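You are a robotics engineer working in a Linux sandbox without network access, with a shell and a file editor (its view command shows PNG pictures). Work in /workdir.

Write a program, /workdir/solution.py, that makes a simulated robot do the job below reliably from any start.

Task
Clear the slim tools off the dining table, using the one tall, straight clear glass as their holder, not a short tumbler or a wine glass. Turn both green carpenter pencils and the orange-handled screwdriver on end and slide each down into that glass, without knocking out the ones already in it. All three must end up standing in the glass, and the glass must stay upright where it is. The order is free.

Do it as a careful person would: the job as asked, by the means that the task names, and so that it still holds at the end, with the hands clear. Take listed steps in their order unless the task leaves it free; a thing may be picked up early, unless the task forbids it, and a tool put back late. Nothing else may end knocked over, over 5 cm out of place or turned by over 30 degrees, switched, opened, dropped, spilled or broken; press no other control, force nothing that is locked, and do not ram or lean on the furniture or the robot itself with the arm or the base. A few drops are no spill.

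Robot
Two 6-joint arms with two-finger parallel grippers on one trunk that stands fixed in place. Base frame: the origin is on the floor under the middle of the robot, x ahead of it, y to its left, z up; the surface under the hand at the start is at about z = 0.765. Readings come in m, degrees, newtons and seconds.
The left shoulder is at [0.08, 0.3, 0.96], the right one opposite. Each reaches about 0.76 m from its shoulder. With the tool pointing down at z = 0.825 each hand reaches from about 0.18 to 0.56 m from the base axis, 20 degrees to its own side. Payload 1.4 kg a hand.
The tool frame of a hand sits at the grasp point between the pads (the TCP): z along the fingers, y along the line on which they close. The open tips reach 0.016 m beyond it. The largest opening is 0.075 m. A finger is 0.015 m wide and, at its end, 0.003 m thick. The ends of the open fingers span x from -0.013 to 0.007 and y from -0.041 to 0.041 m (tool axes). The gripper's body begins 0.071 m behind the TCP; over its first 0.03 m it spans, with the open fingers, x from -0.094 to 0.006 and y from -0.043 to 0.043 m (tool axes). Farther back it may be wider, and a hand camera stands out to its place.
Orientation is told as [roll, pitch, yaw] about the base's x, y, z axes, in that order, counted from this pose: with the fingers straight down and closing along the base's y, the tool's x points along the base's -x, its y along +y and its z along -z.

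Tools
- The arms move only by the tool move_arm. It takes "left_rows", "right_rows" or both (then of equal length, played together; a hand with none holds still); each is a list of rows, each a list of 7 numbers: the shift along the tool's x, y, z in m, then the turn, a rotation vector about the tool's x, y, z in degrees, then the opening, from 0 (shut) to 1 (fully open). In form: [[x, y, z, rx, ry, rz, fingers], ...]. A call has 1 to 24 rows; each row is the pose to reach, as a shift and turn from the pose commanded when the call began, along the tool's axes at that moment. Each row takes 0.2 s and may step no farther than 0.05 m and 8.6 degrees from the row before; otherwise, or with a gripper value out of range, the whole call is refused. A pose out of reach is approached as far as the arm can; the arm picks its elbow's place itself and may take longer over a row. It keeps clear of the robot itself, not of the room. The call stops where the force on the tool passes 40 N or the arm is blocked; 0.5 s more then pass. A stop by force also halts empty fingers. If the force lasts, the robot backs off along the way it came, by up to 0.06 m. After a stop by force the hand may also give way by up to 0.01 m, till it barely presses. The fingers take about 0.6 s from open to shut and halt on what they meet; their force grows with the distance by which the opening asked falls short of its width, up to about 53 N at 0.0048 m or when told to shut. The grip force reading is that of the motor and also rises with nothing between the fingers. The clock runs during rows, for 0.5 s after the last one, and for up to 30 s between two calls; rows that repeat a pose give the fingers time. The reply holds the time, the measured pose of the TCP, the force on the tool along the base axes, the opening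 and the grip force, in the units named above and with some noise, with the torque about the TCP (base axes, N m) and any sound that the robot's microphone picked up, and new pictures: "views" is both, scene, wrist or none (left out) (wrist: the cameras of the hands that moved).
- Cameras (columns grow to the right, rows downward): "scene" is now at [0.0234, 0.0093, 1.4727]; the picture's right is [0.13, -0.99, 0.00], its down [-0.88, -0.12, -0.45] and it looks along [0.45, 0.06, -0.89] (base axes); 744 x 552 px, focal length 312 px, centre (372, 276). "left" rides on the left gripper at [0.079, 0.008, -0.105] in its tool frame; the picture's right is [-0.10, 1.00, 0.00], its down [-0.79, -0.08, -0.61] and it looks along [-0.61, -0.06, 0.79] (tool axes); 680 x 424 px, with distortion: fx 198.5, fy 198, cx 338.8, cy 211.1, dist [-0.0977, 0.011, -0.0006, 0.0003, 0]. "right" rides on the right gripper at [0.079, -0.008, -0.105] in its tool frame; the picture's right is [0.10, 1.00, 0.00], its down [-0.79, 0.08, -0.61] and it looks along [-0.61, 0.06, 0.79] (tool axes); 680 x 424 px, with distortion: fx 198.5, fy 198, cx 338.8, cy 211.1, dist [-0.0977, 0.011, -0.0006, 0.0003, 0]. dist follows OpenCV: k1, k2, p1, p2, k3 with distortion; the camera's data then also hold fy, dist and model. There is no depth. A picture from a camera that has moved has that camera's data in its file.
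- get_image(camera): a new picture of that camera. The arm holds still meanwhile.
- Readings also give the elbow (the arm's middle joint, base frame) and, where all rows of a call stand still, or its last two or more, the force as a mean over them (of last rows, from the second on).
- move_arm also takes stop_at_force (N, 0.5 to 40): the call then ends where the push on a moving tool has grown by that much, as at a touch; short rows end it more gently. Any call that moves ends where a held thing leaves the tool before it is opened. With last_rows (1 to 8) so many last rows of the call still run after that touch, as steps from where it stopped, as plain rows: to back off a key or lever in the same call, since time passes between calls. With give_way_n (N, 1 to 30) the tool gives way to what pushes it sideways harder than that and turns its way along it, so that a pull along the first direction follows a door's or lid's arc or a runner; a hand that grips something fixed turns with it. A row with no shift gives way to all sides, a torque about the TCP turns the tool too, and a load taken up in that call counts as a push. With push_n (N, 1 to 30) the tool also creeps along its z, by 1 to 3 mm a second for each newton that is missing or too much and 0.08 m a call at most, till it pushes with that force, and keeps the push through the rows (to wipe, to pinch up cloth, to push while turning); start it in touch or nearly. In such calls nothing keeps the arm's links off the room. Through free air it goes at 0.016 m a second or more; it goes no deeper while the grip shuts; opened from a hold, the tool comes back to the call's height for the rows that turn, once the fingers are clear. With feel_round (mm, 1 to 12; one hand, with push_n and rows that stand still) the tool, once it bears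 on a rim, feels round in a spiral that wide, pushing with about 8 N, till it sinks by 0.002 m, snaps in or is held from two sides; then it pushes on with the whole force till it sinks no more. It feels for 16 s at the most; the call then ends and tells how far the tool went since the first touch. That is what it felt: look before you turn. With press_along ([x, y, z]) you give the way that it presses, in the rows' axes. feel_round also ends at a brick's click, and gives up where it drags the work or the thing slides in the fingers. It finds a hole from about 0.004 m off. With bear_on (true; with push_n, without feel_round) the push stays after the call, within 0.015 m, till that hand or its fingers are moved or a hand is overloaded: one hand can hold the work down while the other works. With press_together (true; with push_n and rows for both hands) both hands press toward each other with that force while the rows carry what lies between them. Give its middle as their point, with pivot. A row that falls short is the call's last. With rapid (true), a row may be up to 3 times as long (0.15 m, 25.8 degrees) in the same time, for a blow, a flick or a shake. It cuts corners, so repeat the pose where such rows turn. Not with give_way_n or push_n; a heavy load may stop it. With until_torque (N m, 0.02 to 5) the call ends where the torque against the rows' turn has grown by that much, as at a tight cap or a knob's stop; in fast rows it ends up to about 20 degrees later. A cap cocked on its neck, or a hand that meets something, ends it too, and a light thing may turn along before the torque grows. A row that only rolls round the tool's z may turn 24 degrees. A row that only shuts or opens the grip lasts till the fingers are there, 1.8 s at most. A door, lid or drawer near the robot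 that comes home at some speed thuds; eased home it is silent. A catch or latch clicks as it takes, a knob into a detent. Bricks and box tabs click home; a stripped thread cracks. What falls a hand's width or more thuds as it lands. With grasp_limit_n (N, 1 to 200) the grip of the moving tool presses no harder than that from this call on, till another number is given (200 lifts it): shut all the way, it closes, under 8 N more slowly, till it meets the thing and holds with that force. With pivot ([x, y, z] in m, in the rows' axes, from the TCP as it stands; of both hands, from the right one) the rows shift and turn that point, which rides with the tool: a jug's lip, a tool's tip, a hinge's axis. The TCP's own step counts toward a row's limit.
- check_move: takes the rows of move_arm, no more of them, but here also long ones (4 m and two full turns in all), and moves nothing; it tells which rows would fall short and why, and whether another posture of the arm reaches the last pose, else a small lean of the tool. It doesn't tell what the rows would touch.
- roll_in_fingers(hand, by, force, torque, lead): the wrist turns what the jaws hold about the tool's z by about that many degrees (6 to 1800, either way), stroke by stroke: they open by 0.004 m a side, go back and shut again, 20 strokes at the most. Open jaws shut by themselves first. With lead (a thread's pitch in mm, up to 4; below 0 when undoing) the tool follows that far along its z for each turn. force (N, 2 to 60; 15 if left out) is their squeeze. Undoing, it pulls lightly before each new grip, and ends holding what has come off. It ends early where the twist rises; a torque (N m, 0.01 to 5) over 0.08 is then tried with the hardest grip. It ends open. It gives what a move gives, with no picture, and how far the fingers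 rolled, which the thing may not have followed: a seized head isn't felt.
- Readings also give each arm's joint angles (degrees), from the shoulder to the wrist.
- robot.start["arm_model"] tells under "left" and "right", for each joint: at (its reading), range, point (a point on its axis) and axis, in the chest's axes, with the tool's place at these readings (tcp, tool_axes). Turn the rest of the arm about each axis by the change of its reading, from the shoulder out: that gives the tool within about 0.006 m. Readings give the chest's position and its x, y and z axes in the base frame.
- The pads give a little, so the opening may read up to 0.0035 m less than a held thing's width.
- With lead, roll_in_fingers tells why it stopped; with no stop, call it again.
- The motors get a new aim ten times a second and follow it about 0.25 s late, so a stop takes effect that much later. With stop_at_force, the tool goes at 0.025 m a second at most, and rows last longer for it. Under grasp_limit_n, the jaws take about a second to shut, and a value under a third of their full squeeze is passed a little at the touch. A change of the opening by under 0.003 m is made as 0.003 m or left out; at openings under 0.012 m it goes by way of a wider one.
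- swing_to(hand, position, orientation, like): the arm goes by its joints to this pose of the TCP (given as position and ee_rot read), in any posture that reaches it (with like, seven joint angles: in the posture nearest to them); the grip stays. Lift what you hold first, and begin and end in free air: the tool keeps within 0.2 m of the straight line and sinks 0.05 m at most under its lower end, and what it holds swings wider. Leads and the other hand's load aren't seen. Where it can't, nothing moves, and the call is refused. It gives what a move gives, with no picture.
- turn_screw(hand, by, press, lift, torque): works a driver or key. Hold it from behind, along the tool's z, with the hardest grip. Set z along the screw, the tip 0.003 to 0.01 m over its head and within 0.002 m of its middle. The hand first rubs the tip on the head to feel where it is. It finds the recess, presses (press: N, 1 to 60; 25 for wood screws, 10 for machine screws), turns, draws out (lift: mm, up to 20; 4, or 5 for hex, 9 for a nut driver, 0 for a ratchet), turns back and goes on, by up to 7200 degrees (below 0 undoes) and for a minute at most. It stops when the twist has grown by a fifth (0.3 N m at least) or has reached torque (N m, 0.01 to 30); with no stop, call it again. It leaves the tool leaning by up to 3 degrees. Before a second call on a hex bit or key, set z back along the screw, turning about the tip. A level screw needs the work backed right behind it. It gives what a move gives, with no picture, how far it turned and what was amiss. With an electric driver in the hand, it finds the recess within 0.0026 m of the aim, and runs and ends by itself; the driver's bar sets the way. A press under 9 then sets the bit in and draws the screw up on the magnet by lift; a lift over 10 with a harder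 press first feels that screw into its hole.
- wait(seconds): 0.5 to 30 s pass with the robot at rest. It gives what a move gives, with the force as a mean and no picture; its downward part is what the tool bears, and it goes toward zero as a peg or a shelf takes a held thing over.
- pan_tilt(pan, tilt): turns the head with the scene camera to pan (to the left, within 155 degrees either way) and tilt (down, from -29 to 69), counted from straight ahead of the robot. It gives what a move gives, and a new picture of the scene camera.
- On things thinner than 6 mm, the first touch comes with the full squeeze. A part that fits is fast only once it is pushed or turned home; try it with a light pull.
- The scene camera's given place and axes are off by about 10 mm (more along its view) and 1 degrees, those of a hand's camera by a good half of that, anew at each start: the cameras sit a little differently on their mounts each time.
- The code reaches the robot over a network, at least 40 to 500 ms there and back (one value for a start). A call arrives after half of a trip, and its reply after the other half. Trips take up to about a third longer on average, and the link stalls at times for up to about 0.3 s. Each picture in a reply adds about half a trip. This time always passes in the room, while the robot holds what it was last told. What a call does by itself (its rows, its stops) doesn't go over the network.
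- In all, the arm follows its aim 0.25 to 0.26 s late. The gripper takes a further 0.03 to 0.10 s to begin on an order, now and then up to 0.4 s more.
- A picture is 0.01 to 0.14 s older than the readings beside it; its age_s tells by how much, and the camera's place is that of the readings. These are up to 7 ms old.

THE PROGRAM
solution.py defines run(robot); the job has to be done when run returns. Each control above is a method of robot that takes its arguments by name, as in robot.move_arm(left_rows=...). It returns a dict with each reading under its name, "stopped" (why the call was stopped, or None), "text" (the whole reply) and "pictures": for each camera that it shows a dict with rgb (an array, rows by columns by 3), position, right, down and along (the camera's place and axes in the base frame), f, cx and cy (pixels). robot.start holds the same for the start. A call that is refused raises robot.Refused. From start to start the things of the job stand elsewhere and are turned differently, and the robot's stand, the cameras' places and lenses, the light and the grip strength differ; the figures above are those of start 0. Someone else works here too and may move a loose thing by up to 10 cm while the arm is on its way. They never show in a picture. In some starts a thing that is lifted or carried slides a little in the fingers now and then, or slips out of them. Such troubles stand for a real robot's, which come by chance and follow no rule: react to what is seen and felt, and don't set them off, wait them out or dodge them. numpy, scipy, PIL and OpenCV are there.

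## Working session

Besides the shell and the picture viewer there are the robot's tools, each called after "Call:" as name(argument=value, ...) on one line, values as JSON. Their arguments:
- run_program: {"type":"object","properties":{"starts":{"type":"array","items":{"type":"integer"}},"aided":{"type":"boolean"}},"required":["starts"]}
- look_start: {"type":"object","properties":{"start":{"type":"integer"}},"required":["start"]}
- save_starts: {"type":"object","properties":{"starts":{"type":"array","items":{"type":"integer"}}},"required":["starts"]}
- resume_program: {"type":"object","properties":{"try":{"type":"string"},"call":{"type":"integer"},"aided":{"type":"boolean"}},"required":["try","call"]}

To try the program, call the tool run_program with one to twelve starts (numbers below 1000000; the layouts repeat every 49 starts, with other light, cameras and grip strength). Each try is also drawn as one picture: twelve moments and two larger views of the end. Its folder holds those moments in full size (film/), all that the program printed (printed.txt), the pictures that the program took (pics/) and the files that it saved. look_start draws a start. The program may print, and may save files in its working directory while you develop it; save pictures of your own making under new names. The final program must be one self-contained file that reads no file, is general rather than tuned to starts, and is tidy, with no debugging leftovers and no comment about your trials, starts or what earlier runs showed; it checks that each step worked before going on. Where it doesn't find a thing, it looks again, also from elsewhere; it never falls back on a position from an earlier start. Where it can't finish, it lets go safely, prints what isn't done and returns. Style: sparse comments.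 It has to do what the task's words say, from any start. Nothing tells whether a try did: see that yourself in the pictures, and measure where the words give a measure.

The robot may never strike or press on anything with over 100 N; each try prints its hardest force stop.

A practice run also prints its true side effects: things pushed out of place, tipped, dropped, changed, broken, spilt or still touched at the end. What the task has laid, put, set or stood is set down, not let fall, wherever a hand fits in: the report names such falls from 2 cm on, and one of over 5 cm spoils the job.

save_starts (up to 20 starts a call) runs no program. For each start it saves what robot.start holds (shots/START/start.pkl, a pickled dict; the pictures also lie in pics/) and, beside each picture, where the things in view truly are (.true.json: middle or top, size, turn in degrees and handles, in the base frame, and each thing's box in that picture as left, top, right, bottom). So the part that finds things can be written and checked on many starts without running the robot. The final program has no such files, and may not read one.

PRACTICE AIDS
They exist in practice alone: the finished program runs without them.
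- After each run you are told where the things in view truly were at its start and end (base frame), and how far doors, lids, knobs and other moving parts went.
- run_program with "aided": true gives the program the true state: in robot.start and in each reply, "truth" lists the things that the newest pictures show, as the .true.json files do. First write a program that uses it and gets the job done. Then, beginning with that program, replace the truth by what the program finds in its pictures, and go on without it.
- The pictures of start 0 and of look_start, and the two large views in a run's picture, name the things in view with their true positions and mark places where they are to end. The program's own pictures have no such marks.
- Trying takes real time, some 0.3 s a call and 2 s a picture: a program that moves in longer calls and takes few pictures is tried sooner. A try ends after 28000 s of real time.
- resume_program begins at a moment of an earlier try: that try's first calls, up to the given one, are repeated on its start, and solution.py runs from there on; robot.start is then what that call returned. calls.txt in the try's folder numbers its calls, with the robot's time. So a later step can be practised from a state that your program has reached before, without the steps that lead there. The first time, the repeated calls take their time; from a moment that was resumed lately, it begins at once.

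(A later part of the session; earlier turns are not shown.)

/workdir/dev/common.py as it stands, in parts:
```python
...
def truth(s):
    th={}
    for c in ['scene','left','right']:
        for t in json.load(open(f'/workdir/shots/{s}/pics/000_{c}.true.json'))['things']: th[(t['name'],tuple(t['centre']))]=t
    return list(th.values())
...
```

View /workdir/dev/a.png

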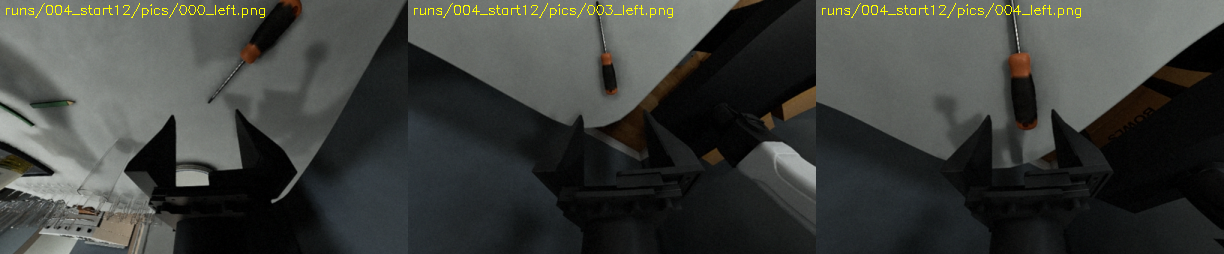

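```bash
cd /workdir; ls; ls dev; wc -l dev/*.py; cat dev/kin.py; cat dev/vis.py
```

```text
dev
pics
runs
shots
solution.py
start0
a.png
b.png
common.py
crops.py
exp1.py
exp1_body.py
exp2.py
exp3.py
exp4.py
fit1.py
k0.py
kin.py
list.py
obs.pkl
sheet.py
t1.py
t2.py
t3.py
t4.py
t5.py
t6.py
t7.py
t8.py
vis.py
   13 dev/common.py
   15 dev/crops.py
   19 dev/exp1.py
   36 dev/exp1_body.py
   34 dev/exp2.py
   35 dev/exp3.py
   20 dev/exp4.py
   13 dev/fit1.py
   16 dev/k0.py
   51 dev/kin.py
   12 dev/list.py
   18 dev/sheet.py
    9 dev/t1.py
   25 dev/t2.py
   20 dev/t3.py
   37 dev/t4.py
   32 dev/t5.py
   18 dev/t6.py
   29 dev/t7.py
   17 dev/t8.py
  231 dev/vis.py
  700 total
import numpy as np
from scipy.spatial.transform import Rotation as Rot

SIDE = {"left": 1.0, "right": -1.0}
R_REF = np.array([[0.0, 0, 1], [0, 1, 0], [-1, 0, 0]])
UPPER, FORE_X, FORE_Z, WRIST, HAND, CRANK = 0.264, 0.245, 0.06, 0.074, 0.1663, 0.044
LOW = np.radians([-148, -88, -88, -88, -88, -118])
HIGH = np.radians([148, 118, 85, 88, 88, 118])

def rx(a):
    c, s = np.cos(a), np.sin(a); return np.array([[1, 0, 0], [0, c, -s], [0, s, c]])
def ry(a):
    c, s = np.cos(a), np.sin(a); return np.array([[c, 0, s], [0, 1, 0], [-s, 0, c]])
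def rz(a):
    c, s = np.cos(a), np.sin(a); return np.array([[c, -s, 0], [s, c, 0], [0, 0, 1]])

def q_of(hand, ang):
    k = SIDE[hand]
    return np.radians([-k * ang[0], ang[1], ang[3] - 90, ang[4], k * (ang[5] - 90), -k * ang[6]])

def chain(hand, q):
    base = np.array([0.06, 0.3 * SIDE[hand], 0.96])
    R = rz(q[0]); sh = base + R @ [0.02, 0, 0]; axes=[np.array([0,0,1.]),R[:,1],R[:,1],R[:,1]]
    R = R @ ry(q[1]); el = sh + R @ [0, 0, UPPER]
    R = R @ ry(q[2]); wp = el + R @ [FORE_X, 0, FORE_Z]
    R = R @ ry(q[3]); wy = wp + R @ [WRIST, 0, 0]; axes.append(R[:,2])
    R = R @ rz(q[4]); axes.append(R[:,0]); R = R @ rx(q[5])
    return np.array([base, sh, el, wp, wy, wy]), np.array(axes), wy + R @ [HAND, 0, -CRANK], R @ R_REF

def fk(hand, q):
    return chain(hand, q)[2:]

def ik(hand, p, R, margin=0.03):
    w = p - CRANK * R[:, 0] - HAND * R[:, 2] - [0.06, 0.3 * SIDE[hand], 0.96]
    a = np.arctan2(w[1], w[0])
    M = rz(-a) @ R @ R_REF.T
    f = np.arcsin(np.clip(M[1, 0], -1, 1)); th = np.arctan2(-M[2, 0], M[0, 0]); r = np.arctan2(-M[1, 2], M[1, 1])
    x = np.hypot(w[0], w[1]) - 0.02 - WRIST * np.cos(th); z = w[2] + WRIST * np.sin(th)
    fore = np.hypot(FORE_X, FORE_Z)
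    c = (x * x + z * z - UPPER ** 2 - fore ** 2) / (2 * UPPER * fore)
    if abs(c) > 1: return None
    bend = np.arccos(c)
    s = np.arctan2(x, z) - np.arctan2(fore * np.sin(bend), UPPER + fore * c)
    e = bend - np.arctan2(FORE_X, FORE_Z)
    q = np.array([a, s, e, (th - s - e + np.pi) % (2 * np.pi) - np.pi, f, r])
    return q if np.all(q > LOW + margin) and np.all(q < HIGH - margin) else None

def rot_of(e):
    return Rot.from_euler("xyz", e, degrees=True).as_matrix() @ np.diag([-1.0, 1, -1])
def euler_of(R):
    return Rot.from_matrix(R @ np.diag([-1.0, 1, -1])).as_euler("xyz", degrees=True)
import cv2
import numpy as np
from scipy.optimize import least_squares
from scipy.spatial.transform import Rotation as Rot

TABLE = 0.765
GLASS_H, RIM_R = 0.15, 0.031
GREEN_LEN = 0.12

def unit(v):
    v = np.asarray(v, float)
    return v / np.linalg.norm(v, axis=-1, keepdims=True)

class View:
    def __init__(self, pic):
        self.pos = np.array(pic["position"], float)
        u, _, vt = np.linalg.svd(np.c_[pic["right"], pic["down"], pic["along"]])
        self.R = u @ vt
        self.f = np.array([pic["f"], pic.get("fy", pic["f"])], float)
        self.c = np.array([pic["cx"], pic["cy"]], float)
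        self.k = np.array(pic.get("dist", np.zeros(5)), float)
        rgb = np.asarray(pic["rgb"])[..., :3].astype(np.float32)
        self.h, self.w = rgb.shape[:2]
        top, low = rgb.max(2), rgb.min(2)
        plain = (top - low < 0.35 * top) & (top > np.percentile(top, 60)) & (top < 250)
        white = np.median(rgb[plain], axis=0) if plain.sum() > 500 else np.full(3, 160.0)
        self.rgb = rgb * (1 / white).astype(np.float32)
        self.grey = self.rgb.mean(2)

    def bend(self, n):
        k1, k2, p1, p2, k3 = self.k
        x, y = n[..., 0], n[..., 1]
        r2 = x * x + y * y
        g = 1 + r2 * (k1 + r2 * (k2 + r2 * k3))
        return np.stack([x * g + 2 * p1 * x * y + p2 * (r2 + 2 * x * x), y * g + p1 * (r2 + 2 * y * y) + 2 * p2 * x * y], -1)

    def project(self, pts):
        c = (np.asarray(pts, float) - self.pos) @ self.R
        n = np.clip(c[..., :2] / np.maximum(c[..., 2:], 1e-4), -4, 4)
        return self.bend(n) * self.f + self.c

    def local_rays(self, uv):
        d = (np.asarray(uv, float) - self.c) / self.f
        n = d.copy()
        if self.k.any():
            for _ in range(14):
                n = n + (d - self.bend(n))
        return unit(np.concatenate([n, np.ones_like(n[..., :1])], -1))

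    def rays(self, uv):
        return self.local_rays(uv) @ self.R.T

    def on_plane(self, uv, z):
        d = self.rays(uv)
        return self.pos + d * ((z - self.pos[2]) / np.minimum(d[..., 2:], -1e-3))

    def inside(self, uv, margin=2):
        return (uv[..., 0] > margin) & (uv[..., 0] < self.w - 1 - margin) & (uv[..., 1] > margin) & (uv[..., 1] < self.h - 1 - margin)

    def sample(self, img, uv):
        flat = np.asarray(uv, np.float32).reshape(-1, 2)
        n = len(flat)
        pad = np.zeros((-(-n // 1000) * 1000, 2), np.float32)
        pad[:n] = flat
        out = cv2.remap(img, pad.reshape(-1, 1000, 2), None, cv2.INTER_LINEAR, borderMode=cv2.BORDER_REPLICATE)
        return out.reshape((-1,) + img.shape[2:])[:n].reshape(np.shape(uv)[:-1] + img.shape[2:])

    def green(self):
        r, g, b = cv2.split(cv2.GaussianBlur(self.rgb, (0, 0), 0.6))
        return (g - np.maximum(r, b)) / (g + 0.2)

    def orange(self):
        r, g, b = cv2.split(cv2.GaussianBlur(self.rgb, (0, 0), 0.6))
        return (r - np.maximum(g, b)) / (r + 0.2)

def blobs(mask, least):
    n, lab, stats, _ = cv2.connectedComponentsWithStats(mask.astype(np.uint8))
    for i in range(1, n):
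        if stats[i, 4] >= least:
            x, y, w, h = stats[i, :4]
            v, u = np.nonzero(lab[y:y + h, x:x + w] == i)
            yield np.c_[u + x, v + y].astype(float)

def across(d):
    return np.array([-d[1], d[0], 0.0])

def on_table(view, a, b, gap):
    """Share of the stretch a-b that has bare table beside it."""
    line = a + (b - a) * np.linspace(0, 1, 12)[:, None]
    n = across(unit(b - a)) * gap
    px = view.sample(view.rgb, view.project(np.array([line + n, line - n])))
    bare = (px.min(-1) > 0.25) & (px.max(-1) - px.min(-1) < 0.25 * px.max(-1))
    return bare.mean()

def strips(pts):
    """Splits points of a plane into straight strips, each with its axis."""
    for _ in range(3):
        if len(pts[0]) < 12:
            return
        xyz = pts[0]
        mid = xyz.mean(0)
        d = np.linalg.svd(xyz - mid, full_matrices=False)[2][0]
        if np.ptp((xyz - mid) @ across(d)) < 0.026:
            yield xyz, pts[1], mid, d
            return
        best = None
        for t in np.radians(np.arange(0, 180, 2)):
            off = xyz[:, :2] @ [np.cos(t), np.sin(t)]
            count = np.convolve(np.bincount(((off - off.min()) / 0.002).astype(int)), np.ones(8), "full")
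            if best is None or count.max() > best[0]:
                best = count.max(), np.abs(off - off.min() - (count.argmax() - 3) * 0.002) < 0.0095
        own = best[1]
        mid = xyz[own].mean(0)
        yield xyz[own], pts[1][own], mid, np.linalg.svd(xyz[own] - mid, full_matrices=False)[2][0]
        pts = xyz[~own], pts[1][~own]

def find_pencils(view, z=TABLE + 0.0035):
    green, warm = view.green(), view.orange()
    found = []
    for uv in blobs(green > 0.07, 12):
        value = green[uv[:, 1].astype(int), uv[:, 0].astype(int)]
        peak = np.percentile(value, 85)
        uv = uv[value > 0.5 * peak]
        xyz = view.on_plane(uv, z)
        if peak < 0.11 or np.linalg.norm(xyz - view.pos, axis=1).max() > 1.4:
            continue
        for pts, px, mid, d in strips((xyz, uv)):
            along = (pts - mid) @ d
            width = np.diff(np.percentile((pts - mid) @ across(d), [3, 97]))[0]
            if not (0.03 < np.ptp(along) < 0.16 and width < 0.024):
                continue
            s = np.arange(along.min() - 0.008, along.max() + 0.008, 0.0005)
            profile = view.sample(green, view.project(mid + s[:, None, None] * d + np.linspace(-0.003, 0.003, 5)[:, None] * across(d))).mean(1)
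            on = s[profile > 0.5 * np.percentile(profile, 70)]
            if len(on) < 40:
                continue
            a, b = mid + on[0] * d, mid + on[-1] * d
            if on_table(view, a, b, 0.02) < 0.55:
                continue
            beyond = np.linspace(0.004, 0.012, 5)[:, None] * d
            wood = [view.sample(warm, view.project(p)).mean() for p in (a - beyond, b + beyond)]
            if wood[0] > wood[1]:
                a, b, d = b, a, -d
            found.append(dict(kind="pencil", a=a, b=b, d=d, length=np.linalg.norm(b - a), wood=abs(wood[0] - wood[1]), width=width, peak=peak,
                              framed=bool(view.inside(view.project(np.array([a, b])), 4).all())))
    return found

def find_drivers(view, z=TABLE + 0.016):
    warm = view.orange()
    spots = []
    for uv in blobs(warm > 0.2, 8):
        value = warm[uv[:, 1].astype(int), uv[:, 0].astype(int)]
        uv = uv[value > 0.55 * np.percentile(value, 85)]
        xyz = view.on_plane(uv, z)
        size = np.linalg.norm(np.ptp(xyz, axis=0))
        if 0.012 < size < 0.085 and np.linalg.norm(xyz.mean(0) - view.pos) < 1.4:
            spots.append((xyz, bool(view.inside(uv).all())))
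    found = []
    for i, (p, p_in) in enumerate(spots):
        for q, q_in in spots[:i]:
            a, b = p.mean(0), q.mean(0)
            if not 0.06 < np.linalg.norm(b - a) < 0.115:
                continue
            d = unit(b - a)
            grip = view.sample(view.grey, view.project(a + (b - a) * np.linspace(0.3, 0.7, 7)[:, None]))
            if np.median(grip) > 0.42 or on_table(view, a, b, 0.035) < 0.45:
                continue
            shaft = [shaft_score(view, end, way) for end, way in ((a, -d), (b, d))]
            girth = [np.diff(np.percentile(x @ across(d), [2, 98]))[0] for x in (p, q)]
            lead = (shaft[1] - shaft[0]) / 0.15 + (girth[0] - girth[1]) / 0.005
            if lead < 0:
                p, q, d = q, p, -d
                shaft.reverse(); girth.reverse()
            mid = (p.mean(0) + q.mean(0)) / 2
            a, b = mid + np.percentile((p - mid) @ d, 1) * d, mid + np.percentile((q - mid) @ d, 99) * d
            found.append(dict(kind="driver", a=a, b=b, d=d, length=np.linalg.norm(b - a), lead=abs(lead), shaft=shaft, girth=girth, framed=p_in and q_in, ca=p.mean(0), cb=q.mean(0)))
            if lead < 0:
                p = q
    return found

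def shaft_score(view, end, d):
    grid = end + np.linspace(0.025, 0.085, 16)[:, None, None] * d + np.linspace(-0.016, 0.016, 33)[:, None] * across(d)
    uv = view.project(grid)
    g = view.sample(view.grey, uv)
    sides = np.minimum(g[:, :5].mean(1), g[:, -5:].mean(1))
    dip = (sides - g[:, 8:25].min(1)) / (sides + 0.2)
    return float(np.median(np.where(view.inside(uv[:, 16]), dip, 0)))

def ring_scores(view, lo, hi, z, step=0.00125, gap=0.0035):
    """How well a dark ring of the rim's size fits at each point of a level plane."""
    pad = int((RIM_R + gap) / step) + 3
    xs, ys = (np.arange(lo[i] - pad * step, hi[i] + pad * step, step) for i in (0, 1))
    uv = view.project(np.stack(np.broadcast_arrays(xs[:, None], ys[None], z), -1)).astype(np.float32)
    flat = cv2.remap(np.log(view.grey + 0.1), uv, None, cv2.INTER_CUBIC, borderValue=0)
    flat = cv2.GaussianBlur(flat, (0, 0), 0.7)
    def shifted(img, dx, dy):
        return cv2.warpAffine(img, np.float32([[1, 0, dy], [0, 1, dx]]), img.shape[::-1], flags=cv2.INTER_LINEAR | cv2.WARP_INVERSE_MAP)
    total = np.zeros_like(flat)
    n = 20
    for t in np.arange(n) * np.pi / n:
        c, s = np.cos(t) / step, np.sin(t) / step
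        ridge = np.minimum(shifted(flat, gap * c, gap * s), shifted(flat, -gap * c, -gap * s)) - flat
        ridge = np.clip(ridge / 0.07, -0.5, 1)
        total += shifted(ridge, RIM_R * c, RIM_R * s) + shifted(ridge, -RIM_R * c, -RIM_R * s)
    return xs[pad:-pad], ys[pad:-pad], total[pad:-pad, pad:-pad] / (2 * n)

def find_rings(view, lo, hi, z=TABLE + GLASS_H, least=0.3):
    xs, ys, score = ring_scores(view, lo, hi, z)
    peaks = (score >= cv2.dilate(score, np.ones((25, 25), np.uint8))) & (score > least)
    return sorted(((float(score[i, j]), np.array([xs[i], ys[j], z])) for i, j in zip(*np.nonzero(peaks))), key=lambda r: -r[0])

def finger_tips(view, expect):
    """Pixel of the end of each dark finger near where it is expected, or None."""
    tips = []
    for u, v in np.round(expect).astype(int):
        x0, y0 = u - 36, v - 36
        patch = cv2.GaussianBlur(view.grey[y0:y0 + 96, x0:x0 + 72], (0, 0), 0.6)
        patch = cv2.resize(patch, None, fx=4, fy=4, interpolation=cv2.INTER_LINEAR)
        dark, light = np.percentile(patch[-80:], 15), np.median(patch[:200])
        for _ in range(2):
            _, lab = cv2.connectedComponents((patch < (dark + light) / 2).astype(np.uint8))
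            own = lab == np.bincount(lab[-1][patch[-1] < (dark + light) / 2], minlength=1).argmax()
            rows, cols = np.nonzero(own)
            top = rows.min()
            at = cols[rows <= top + 8].mean()
            light = np.median(patch[max(top - 24, 0):max(top - 8, 1), max(int(at) - 16, 0):int(at) + 16])
        wide = own[min(top + 24, len(own) - 1)].sum() / 4
        if top < 24 or top > 300 or light < 1.5 * dark + 0.05 or not 2 < wide < 14:
            return None
        tips.append([x0 + (at - 1.5) / 4, y0 + (top - 1.5) / 4])
    return np.array(tips)
```

```bash
cd /workdir; cat dev/common.py dev/exp1_body.py dev/sheet.py dev/list.py; cat dev/t5.py | head -80; python3 dev/list.py | head -60
```

```text
import sys,json,pickle,glob,os,cv2
sys.path.insert(0,'/workdir/dev')
import numpy as np
from sheet import sheet
np.set_printoptions(precision=3,suppress=True,linewidth=200)
def start(s): return pickle.load(open(f'/workdir/shots/{s}/start.pkl','rb'))
def truth(s):
    th={}
    for c in ['scene','left','right']:
        for t in json.load(open(f'/workdir/shots/{s}/pics/000_{c}.true.json'))['things']: th[(t['name'],tuple(t['centre']))]=t
    return list(th.values())
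def loadpic(p):
    d=json.load(open(p[:-4]+'.json')); d['rgb']=cv2.imread(p)[...,::-1].copy(); return d

import pickle, os
LOG=[]; VERB=0
class Arm:
    def __init__(s, robot, hand):
        s.r, s.h = robot, hand
        s.p=np.array(robot.start[hand+"_position"]); s.R=rot_of(robot.start[hand+"_ee_rot"]); s.g=1.0
    def go(s, p, R=None, g=None, joint=False, hold=0, step=0.04, **kw):
        R = s.R if R is None else R; g = s.g if g is None else g; p=np.array(p,float)
        poses=[]
        if joint:
            q0,q1=ik(s.h,s.p,s.R,-0.1),ik(s.h,p,R)
            n=1
            while True:
                poses=[fk(s.h,q0+(q1-q0)*i/n) for i in range(n+1)]
                if all(np.linalg.norm(a[0]-b[0])<step and Rot.from_matrix(a[1].T@b[1]).magnitude()<np.radians(8) for a,b in zip(poses,poses[1:])): break
                n+=1
            poses=poses[1:]
        else:
            rv=Rot.from_matrix(s.R.T@R).as_rotvec()
            n=int(max(np.linalg.norm(p-s.p)/step,np.linalg.norm(rv)/np.radians(8)))+1
            poses=[(s.p+(p-s.p)*i/n,s.R@Rot.from_rotvec(rv*i/n).as_matrix()) for i in range(1,n+1)]
        poses+= [poses[-1]]*hold
        while poses:
            part,poses=poses[:18],poses[18:]
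            rows=[[*map(float,s.R.T@(a-s.p)),*map(float,Rot.from_matrix(s.R.T@b).as_rotvec(degrees=True)),float(g)] for a,b in part]
            k=dict(kw)
            if poses: k.pop("views",None)
            rep=s.r.move_arm(**{s.h+"_rows":rows},**k)
            s.p,s.R=part[-1]; s.g=g
        LOG.append(dict(hand=s.h,cp=s.p,cR=s.R,rep={k:(v if k!="pictures" else {c:{a:b for a,b in d.items() if a!="rgb"} for c,d in v.items()}) for k,v in rep.items()}))
        if VERB: print(s.h,"t",rep["time"],"cmd",s.p.round(4),"err",((np.array(rep[s.h+"_position"])-s.p)*1000).round(1),Rot.from_matrix(rot_of(rep[s.h+"_ee_rot"])@s.R.T).as_rotvec(degrees=True).round(1),rep[s.h+"_force"],rep[s.h+"_width"],rep["stopped"])
        return rep
def thing(rep,name):
    tr=rep["truth"]; tr=tr["things"] if isinstance(tr,dict) else tr
    return [t for t in tr if name in t["name"]]
import sys, cv2, numpy as np
def sheet(paths,out,cols=2,scale=1.0,labels=None):
    ims=[]
    for i,p in enumerate(paths):
        im=cv2.imread(p) if isinstance(p,str) else p
        if scale!=1: im=cv2.resize(im,None,fx=scale,fy=scale,interpolation=cv2.INTER_AREA if scale<1 else cv2.INTER_CUBIC)
        im=im.copy()
        lab=labels[i] if labels else (p[-40:] if isinstance(p,str) else str(i))
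        cv2.putText(im,lab,(4,14),0,0.45,(0,255,255),1)
        ims.append(im)
    h=max(i.shape[0] for i in ims); w=max(i.shape[1] for i in ims)
    rows=(len(ims)+cols-1)//cols
    S=np.zeros((rows*h,cols*w,3),np.uint8)
    for k,im in enumerate(ims):
        r,c=divmod(k,cols); S[r*h:r*h+im.shape[0],c*w:c*w+im.shape[1]]=im
    cv2.imwrite(out,S)
if __name__=='__main__':
    sheet(sys.argv[4:],sys.argv[1],int(sys.argv[2]),float(sys.argv[3]))
import json,glob,sys,pickle
for s in sorted(int(p.split('/')[1]) for p in glob.glob('shots/*')):
    th={}
    for c in ['scene','left','right']:
        for t in json.load(open(f'shots/{s}/pics/000_{c}.true.json'))['things']:
            th[(t['name'],tuple(t['centre']))]=t
    st=pickle.load(open(f'shots/{s}/start.pkl','rb'))
    print('==',s,st['head pan, tilt'],st['left_position'],st['right_position'],st['chest position'])
    for k in sorted(th):
        t=th[k]
        if 'plate' in k[0] or k[0]=='lid': continue
        print('   ',t['name'],t['centre'],t['size'],t['yaw'],t['foot_top_z'][0],t.get('handles',''))
from common import *
from vis import *
from kin import *
np.set_printoptions(precision=1)
D=pickle.load(open('dev/obs.pkl','rb'))
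TIPS=np.array([[0.005,-0.039,0.017],[0.005,0.039,0.017]])
def grav(h,q):
    pts,ax,p,R=chain(h,q)
    com=[(pts[1]+pts[2])/2,(pts[2]+pts[3])/2,(pts[3]+pts[4])/2,pts[4]+0.03*R[:,2],p-0.09*R[:,2]-0.03*R[:,0]]
    m=[1.4,1.0,0.45,0.35,0.7]
    return np.array([sum(m[k]*np.cross(com[k]-pts[j],[0,0,-9.81])@ax[j] for k in range(max(j-1,0),5)) for j in range(6)])
def resid(x,h,obs,mode,prior=True):
    out=[]
    for o in obs:
        v=o['v']; mp,mR=o['mp'],o['mR']
        dq=np.radians(x[6:12]*('o' in mode)+x[12:18]*o['g']*('c' in mode)+x[18:24]*np.tanh(o['g']/0.05)*('b' in mode))
        p,R=fk(h,o['q']+dq)
        if 't' in mode:
            p=p+R@x[24:27]/1000; R=R@Rot.from_rotvec(x[27:30],degrees=True).as_matrix()
        v.pos=p+R@(mp+x[:3]/1000); v.R=R@Rot.from_rotvec(x[3:6],degrees=True).as_matrix()@mR
        for k,P,uv,d in o['obs']:
            P=P+d*{'pa':x[30],'pb':x[31],'dn':x[32],'g':0}[k]/1000
            out+=list(v.project(P)-uv)
        if o['tips'] is not None: out+=list(0.3*(v.project(p+TIPS@R.T)-o['tips']).ravel())
    if prior: out+=list(x/np.r_[[6]*3,[0.5]*3,[3]*6,[1]*6,[1]*6,[10]*3,[4]*3,3,3,20])
    return np.array(out)
for (run,h),obs in D.items():
    for o in obs: o['mp']=o['R'].T@(o['v'].pos-o['p']);o['mR']=o['R'].T@o['v'].R;o['g']=grav(h,o['q'])
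    for mode in ['','t','o','oc','ocb','tc','toc']:
        s=least_squares(resid,np.zeros(33),args=(h,obs,mode),loss='soft_l1')
        r=np.concatenate([resid(s.x,h,[dict(o,tips=None)],mode,False) for o in obs]); x=s.x
        print(run[9:],h[0],mode.ljust(3),f'med {np.median(abs(r)):.2f} p90 {np.percentile(abs(r),90):.2f}','mount',x[:6],*([ 'off',x[6:12]] if 'o' in mode else []),*(['c',x[13:18]] if 'c' in mode else []),*(['b',x[19:24]] if 'b' in mode else []),*(['t',x[24:30]] if 't' in mode else []),x[30:] if mode=='oc' else '')
== 0 [7.7, 63.0] [0.3942, 0.2993, 0.891] [0.3994, -0.2997, 0.886] [0.0001, 0.0, 0.9601]
    carpenter pencil [0.249, -0.041, 0.768] [0.142, 0.013, 0.007] -12.0 0.765 
    carpenter pencil [0.286, -0.272, 0.768] [0.142, 0.013, 0.007] -42.0 0.765 
    cross screwdriver [0.398, 0.379, 0.78] [0.204, 0.034, 0.031] -1.0 0.765 [[0.342, 0.38, 0.78]]
    elderflower bottle [0.55, -0.674, 0.918] [0.072, 0.072, 0.298] 109.0 0.769 
    tall glass [0.377, 0.213, 0.84] [0.064, 0.064, 0.15] 84.0 0.765 
    vegetable oil bottle [0.55, -0.586, 0.905] [0.08, 0.08, 0.273] 101.0 0.769 
== 1 [-27.4, 58.7] [0.3981, 0.3012, 0.8853] [0.4954, -0.3005, 0.8739] [0.0002, 0.0, 0.96]
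    carpenter pencil [0.094, -0.48, 0.768] [0.142, 0.013, 0.007] 147.0 0.765 
    carpenter pencil [0.151, -0.575, 0.768] [0.142, 0.013, 0.007] -132.0 0.765 
    cross screwdriver [0.409, -0.092, 0.78] [0.204, 0.034, 0.031] 58.0 0.765 [[0.379, -0.14, 0.78]]
    tall glass [0.224, -0.233, 0.84] [0.064, 0.064, 0.15] 108.0 0.765 
    tumbler [0.602, -0.687, 0.813] [0.072, 0.072, 0.095] 46.0 0.765 
== 2 [6.8, 52.8] [0.393, 0.2988, 0.8877] [0.3933, -0.2976, 0.884] [-0.0001, -0.0001, 0.9599]
    carpenter pencil [0.57, -0.048, 0.768] [0.142, 0.013, 0.007] 26.0 0.765 
    carpenter pencil [0.783, -0.216, 0.768] [0.142, 0.013, 0.007] -165.0 0.765 
    cross screwdriver [0.476, 0.279, 0.78] [0.204, 0.034, 0.031] -30.0 0.765 [[0.427, 0.308, 0.78]]
    tall glass [0.481, 0.089, 0.84] [0.064, 0.064, 0.15] 64.0 0.765 
== 3 [-6.6, 57.0] [0.3965, 0.2992, 0.8856] [0.3968, -0.3017, 0.8845] [0.0001, 0.0001, 0.9601]
    carpenter pencil [0.289, -0.198, 0.768] [0.142, 0.013, 0.007] -151.0 0.765 
    carpenter pencil [0.333, -0.331, 0.768] [0.142, 0.013, 0.007] -31.0 0.765 
    cross screwdriver [0.36, 0.257, 0.78] [0.204, 0.034, 0.031] -89.0 0.765 [[0.359, 0.313, 0.78]]
    tall glass [0.453, -0.026, 0.84] [0.064, 0.064, 0.15] -12.0 0.765 
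    vegetable oil bottle [0.6, -0.636, 0.905] [0.08, 0.08, 0.273] 101.0 0.769 
== 4 [33.9, 54.8] [0.3964, 0.3005, 0.8853] [0.3939, -0.3001, 0.8845] [-0.0001, 0.0001, 0.9601]
    bottle tray [0.6, -0.67, 0.775] [0.36, 0.22, 0.021] 90.0 0.765 
    carpenter pencil [0.307, 0.074, 0.768] [0.142, 0.013, 0.007] 120.0 0.765 
    carpenter pencil [0.5, -0.072, 0.768] [0.142, 0.013, 0.007] -27.0 0.765 
    cross screwdriver [0.334, 0.313, 0.78] [0.204, 0.034, 0.031] -180.0 0.765 [[0.39, 0.313, 0.78]]
    elderflower bottle [0.6, -0.624, 0.918] [0.072, 0.072, 0.298] 109.0 0.769 
    tall glass [0.513, 0.3, 0.84] [0.064, 0.064, 0.15] 0.0 0.765 
    vegetable oil bottle [0.6, -0.536, 0.905] [0.08, 0.08, 0.273] 101.0 0.769 
== 5 [11.8, 68.8] [0.3974, 0.2995, 0.8856] [0.3993, -0.3014, 0.8846] [0.0001, 0.0, 0.96]
    carpenter pencil [0.313, -0.059, 0.768] [0.142, 0.013, 0.007] 135.0 0.765 
    carpenter pencil [0.422, -0.152, 0.768] [0.142, 0.013, 0.007] 4.0 0.765 
    cross screwdriver [0.37, 0.32, 0.78] [0.204, 0.034, 0.031] 2.0 0.765 [[0.314, 0.318, 0.78]]
    elderflower bottle [0.6, -0.674, 0.918] [0.072, 0.072, 0.298] 109.0 0.769 
    tall glass [0.334, 0.164, 0.84] [0.064, 0.064, 0.15] -38.0 0.765 
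    vegetable oil bottle [0.6, -0.586, 0.905] [0.08, 0.08, 0.273] 101.0 0.769 
== 6 [3.0, 64.4] [0.3971, 0.3028, 0.8858] [0.3983, -0.2997, 0.8848] [-0.0001, -0.0001, 0.96]
    bottle tray [0.6, -0.67, 0.775] [0.36, 0.22, 0.021] 90.0 0.765 
    carpenter pencil [0.381, -0.154, 0.768] [0.142, 0.013, 0.007] 146.0 0.765 
    carpenter pencil [0.455, -0.349, 0.768] [0.142, 0.013, 0.007] -101.0 0.765 
    cross screwdriver [0.575, 0.194, 0.78] [0.204, 0.034, 0.031] -61.0 0.765 [[0.547, 0.243, 0.78]]
    elderflower bottle [0.6, -0.624, 0.918] [0.072, 0.072, 0.298] 109.0 0.769 
    tall glass [0.479, -0.019, 0.84] [0.064, 0.064, 0.15] -56.0 0.765 
    vegetable oil bottle [0.6, -0.536, 0.905] [0.08, 0.08, 0.273] 101.0 0.769 
== 7 [-28.5, 60.3] [0.3975, 0.297, 0.8855] [0.3971, -0.2996, 0.8846] [-0.0, 0.0001, 0.9599]
    carpenter pencil [0.364, -0.239, 0.768] [0.142, 0.013, 0.007] 14.0 0.765 
    carpenter pencil [0.367, -0.445, 0.768] [0.142, 0.013, 0.007] -115.0 0.765 
    cross screwdriver [0.342, 0.153, 0.78] [0.204, 0.034, 0.031] -1.0 0.765 [[0.286, 0.154, 0.78]]
    elderflower bottle [0.6, -0.674, 0.918] [0.072, 0.072, 0.298] 109.0 0.769 
    tall glass [0.399, -0.119, 0.84] [0.064, 0.064, 0.15] -108.0 0.765 
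    vegetable oil bottle [0.6, -0.586, 0.905] [0.08, 0.08, 0.273] 101.0 0.769 
== 8 [-15.7, 56.0] [0.3937, 0.3005, 0.8912] [0.3977, -0.3002, 0.8843] [0.0, -0.0, 0.96]
    bottle tray [0.55, -0.67, 0.775] [0.36, 0.22, 0.021] 90.0 0.765 
    carpenter pencil [0.374, -0.373, 0.768] [0.142, 0.013, 0.007] -25.0 0.765 
    carpenter pencil [0.48, -0.168, 0.768] [0.142, 0.013, 0.007] 101.0 0.765 
    condiment bottle [0.55, -0.712, 0.885] [0.066, 0.066, 0.233] 85.0 0.769 
    cross screwdriver [0.431, 0.229, 0.78] [0.204, 0.034, 0.031] 57.0 0.765 [[0.4, 0.182, 0.78]]Traceback (most recent call last):
  File "/workdir/dev/list.py", line 8, in <module>
    print('==',s,st['head pan, tilt'],st['left_position'],st['right_position'],st['chest position'])
    ~~~~~^^^^^^^^^^^^^^^^^^^^^^^^^^^^^^^^^^^^^^^^^^^^^^^^^^^^^^^^^^^^^^^^^^^^^^^^^^^^^^^^^^^^^^^^^^^
BrokenPipeError: [Errno 32] Broken pipe
```

View /workdir/start0/pics/000_scene.png

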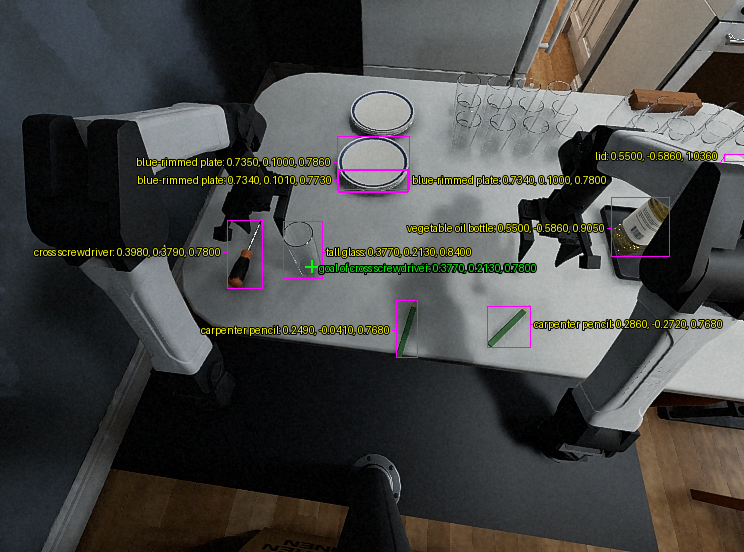

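```bash
cd /workdir; python3 - <<'E'
import sys; sys.path.insert(0,'dev')
from common import *
for s in range(40):
    th=truth(s)
    def f(n): return ' '.join(f"({t['centre'][0]:.2f},{t['centre'][1]:.2f},{t['yaw']:.0f})" for t in th if n in t['name'])
    print(s,'G',f('tall glass'),'P',f('pencil'),'D',f('screwdriver'))
E
ls runs; ls runs/006_start37/pics | head -40
```

```text
0 G (0.38,0.21,84) P (0.25,-0.04,-12) (0.29,-0.27,-42) D (0.40,0.38,-1)
1 G (0.22,-0.23,108) P (0.09,-0.48,147) (0.15,-0.57,-132) D (0.41,-0.09,58)
2 G (0.48,0.09,64) P (0.57,-0.05,26) (0.78,-0.22,-165) D (0.48,0.28,-30)
3 G (0.45,-0.03,-12) P (0.29,-0.20,-151) (0.33,-0.33,-31) D (0.36,0.26,-89)
4 G (0.51,0.30,0) P (0.31,0.07,120) (0.50,-0.07,-27) D (0.33,0.31,-180)
5 G (0.33,0.16,-38) P (0.31,-0.06,135) (0.42,-0.15,4) D (0.37,0.32,2)
6 G (0.48,-0.02,-56) P (0.38,-0.15,146) (0.46,-0.35,-101) D (0.57,0.19,-61)
7 G (0.40,-0.12,-108) P (0.36,-0.24,14) (0.37,-0.45,-115) D (0.34,0.15,-1)
8 G (0.42,0.07,116) P (0.48,-0.17,101) (0.37,-0.37,-25) D (0.43,0.23,57)
9 G (0.45,0.06,173) P (0.37,-0.01,-180) (0.29,-0.06,-12) D (0.45,0.50,136)
10 G (0.41,0.11,-2) P (0.34,-0.16,-91) (0.39,-0.28,-94) D (0.44,0.30,100)
11 G (0.50,0.22,164) P (0.43,-0.04,-18) (0.52,-0.17,85) D (0.43,0.31,-179)
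12 G (0.53,0.05,113) P (0.37,-0.08,83) (0.34,-0.23,-172) D (0.36,0.38,-43)
13 G (0.46,-0.19,176) P (0.32,-0.24,-7) (0.36,-0.41,-164) D (0.27,0.18,130)
14 G (0.40,0.09,-131) P (0.43,-0.17,63) (0.40,-0.38,139) D (0.38,0.19,12)
15 G (0.43,-0.01,28) P (0.41,-0.11,-176) (0.42,-0.37,-155) D (0.34,0.24,78)
16 G (0.44,0.12,0) P (0.31,-0.08,93) (0.30,-0.26,27) D (0.46,0.28,-159)
17 G (0.55,-0.04,-82) P (0.32,-0.01,65) (0.29,-0.20,149) D (0.40,0.15,43)
18 G (0.53,-0.17,-91) P (0.56,-0.28,-180) (0.54,-0.32,-1) D (0.56,0.29,107)
19 G (0.58,0.09,13) P (0.32,-0.13,98) (0.42,-0.32,109) D (0.37,0.30,6)
20 G (0.49,-0.09,-154) P (0.52,-0.24,120) (0.38,-0.51,-169) D (0.31,0.05,69)
21 G (0.39,0.09,-10) P (0.46,-0.08,-70) (0.36,-0.16,55) D (0.35,0.23,179)
22 G (0.52,0.00,-104) P (0.39,-0.16,-112) (0.35,-0.35,-52) D (0.33,0.36,-125)
23 G (0.52,-0.19,44) P (0.37,-0.27,35) (0.40,-0.38,0) D (0.41,0.15,34)
24 G (0.52,0.06,-30) P (0.47,-0.07,-45) (0.29,-0.20,170) D (0.74,0.25,160)
25 G (0.50,-0.02,13) P (0.48,-0.23,170) (0.34,-0.41,63) D (0.53,0.19,-137)
26 G (0.58,-0.06,-179) P (0.33,-0.17,171) (0.42,-0.38,144) D (0.37,0.06,2)
27 G (0.33,-0.21,55) P (0.39,-0.41,-163) (0.44,-0.56,-111) D (0.50,-0.04,-171)
28 G (0.32,0.24,-39) P (0.34,0.13,19) (0.57,0.12,73) D (0.21,0.52,-5)
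29 G (0.32,-0.20,-148) P (0.23,-0.13,-102) (0.23,-0.38,123) D (0.53,0.05,171)
30 G (0.44,-0.10,-32) P (0.32,-0.13,-100) (0.45,-0.33,-151) D (0.43,0.07,-103)
31 G (0.50,0.19,-110) P (0.24,0.10,76) (0.26,-0.13,144) D (0.42,0.49,-6)
32 G (0.52,-0.09,97) P (0.38,-0.19,169) (0.40,-0.28,-30) D (0.51,0.25,127)
33 G (0.44,-0.07,-91) P (0.34,-0.19,-159) (0.49,-0.34,131) D (0.33,0.10,8)
34 G (0.51,-0.22,-8) P (0.41,-0.42,-177) (0.33,-0.56,35) D (0.33,0.07,-94)
35 G (0.44,0.10,1) P (0.36,0.00,-154) (0.30,-0.30,61) D (0.35,0.33,-127)
36 G (0.70,-0.02,-32) P (0.55,-0.10,165) (0.54,-0.40,114) D (0.50,0.35,-35)
37 G (0.41,-0.14,-48) P (0.33,-0.36,-49) (0.48,-0.38,8) D (0.41,0.15,143)
38 G (0.43,-0.00,106) P (0.50,-0.15,-54) (0.32,-0.19,118) D (0.59,0.22,79)
39 G (0.41,-0.22,-10) P (0.43,-0.35,-73) (0.52,-0.45,-113) D (0.36,-0.04,40)
003_start3
004_start1
004_start12
004_start19
004_start27
004_start3
004_start7
005_start14
005_start17
005_start25
006_start37
000_left.json
000_left.png
000_right.json
000_right.png
000_scene.json
000_scene.png
003_left.json
003_left.png
004_right.json
004_right.png
006_scene.json
006_scene.png
007_scene.json
007_scene.png
008_scene.json
008_scene.png
009_scene.json
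009_scene.png
010_scene.json
010_scene.png
011_scene.json
011_scene.png
012_scene.json
012_scene.png
013_right.json
013_right.png
013_scene.json
013_scene.png
014_right.json
014_right.png
014_scene.json
014_scene.png
015_right.json
015_right.png
015_scene.json
015_scene.png
017_right.json
017_right.png
017_scene.json
017_scene.png
```

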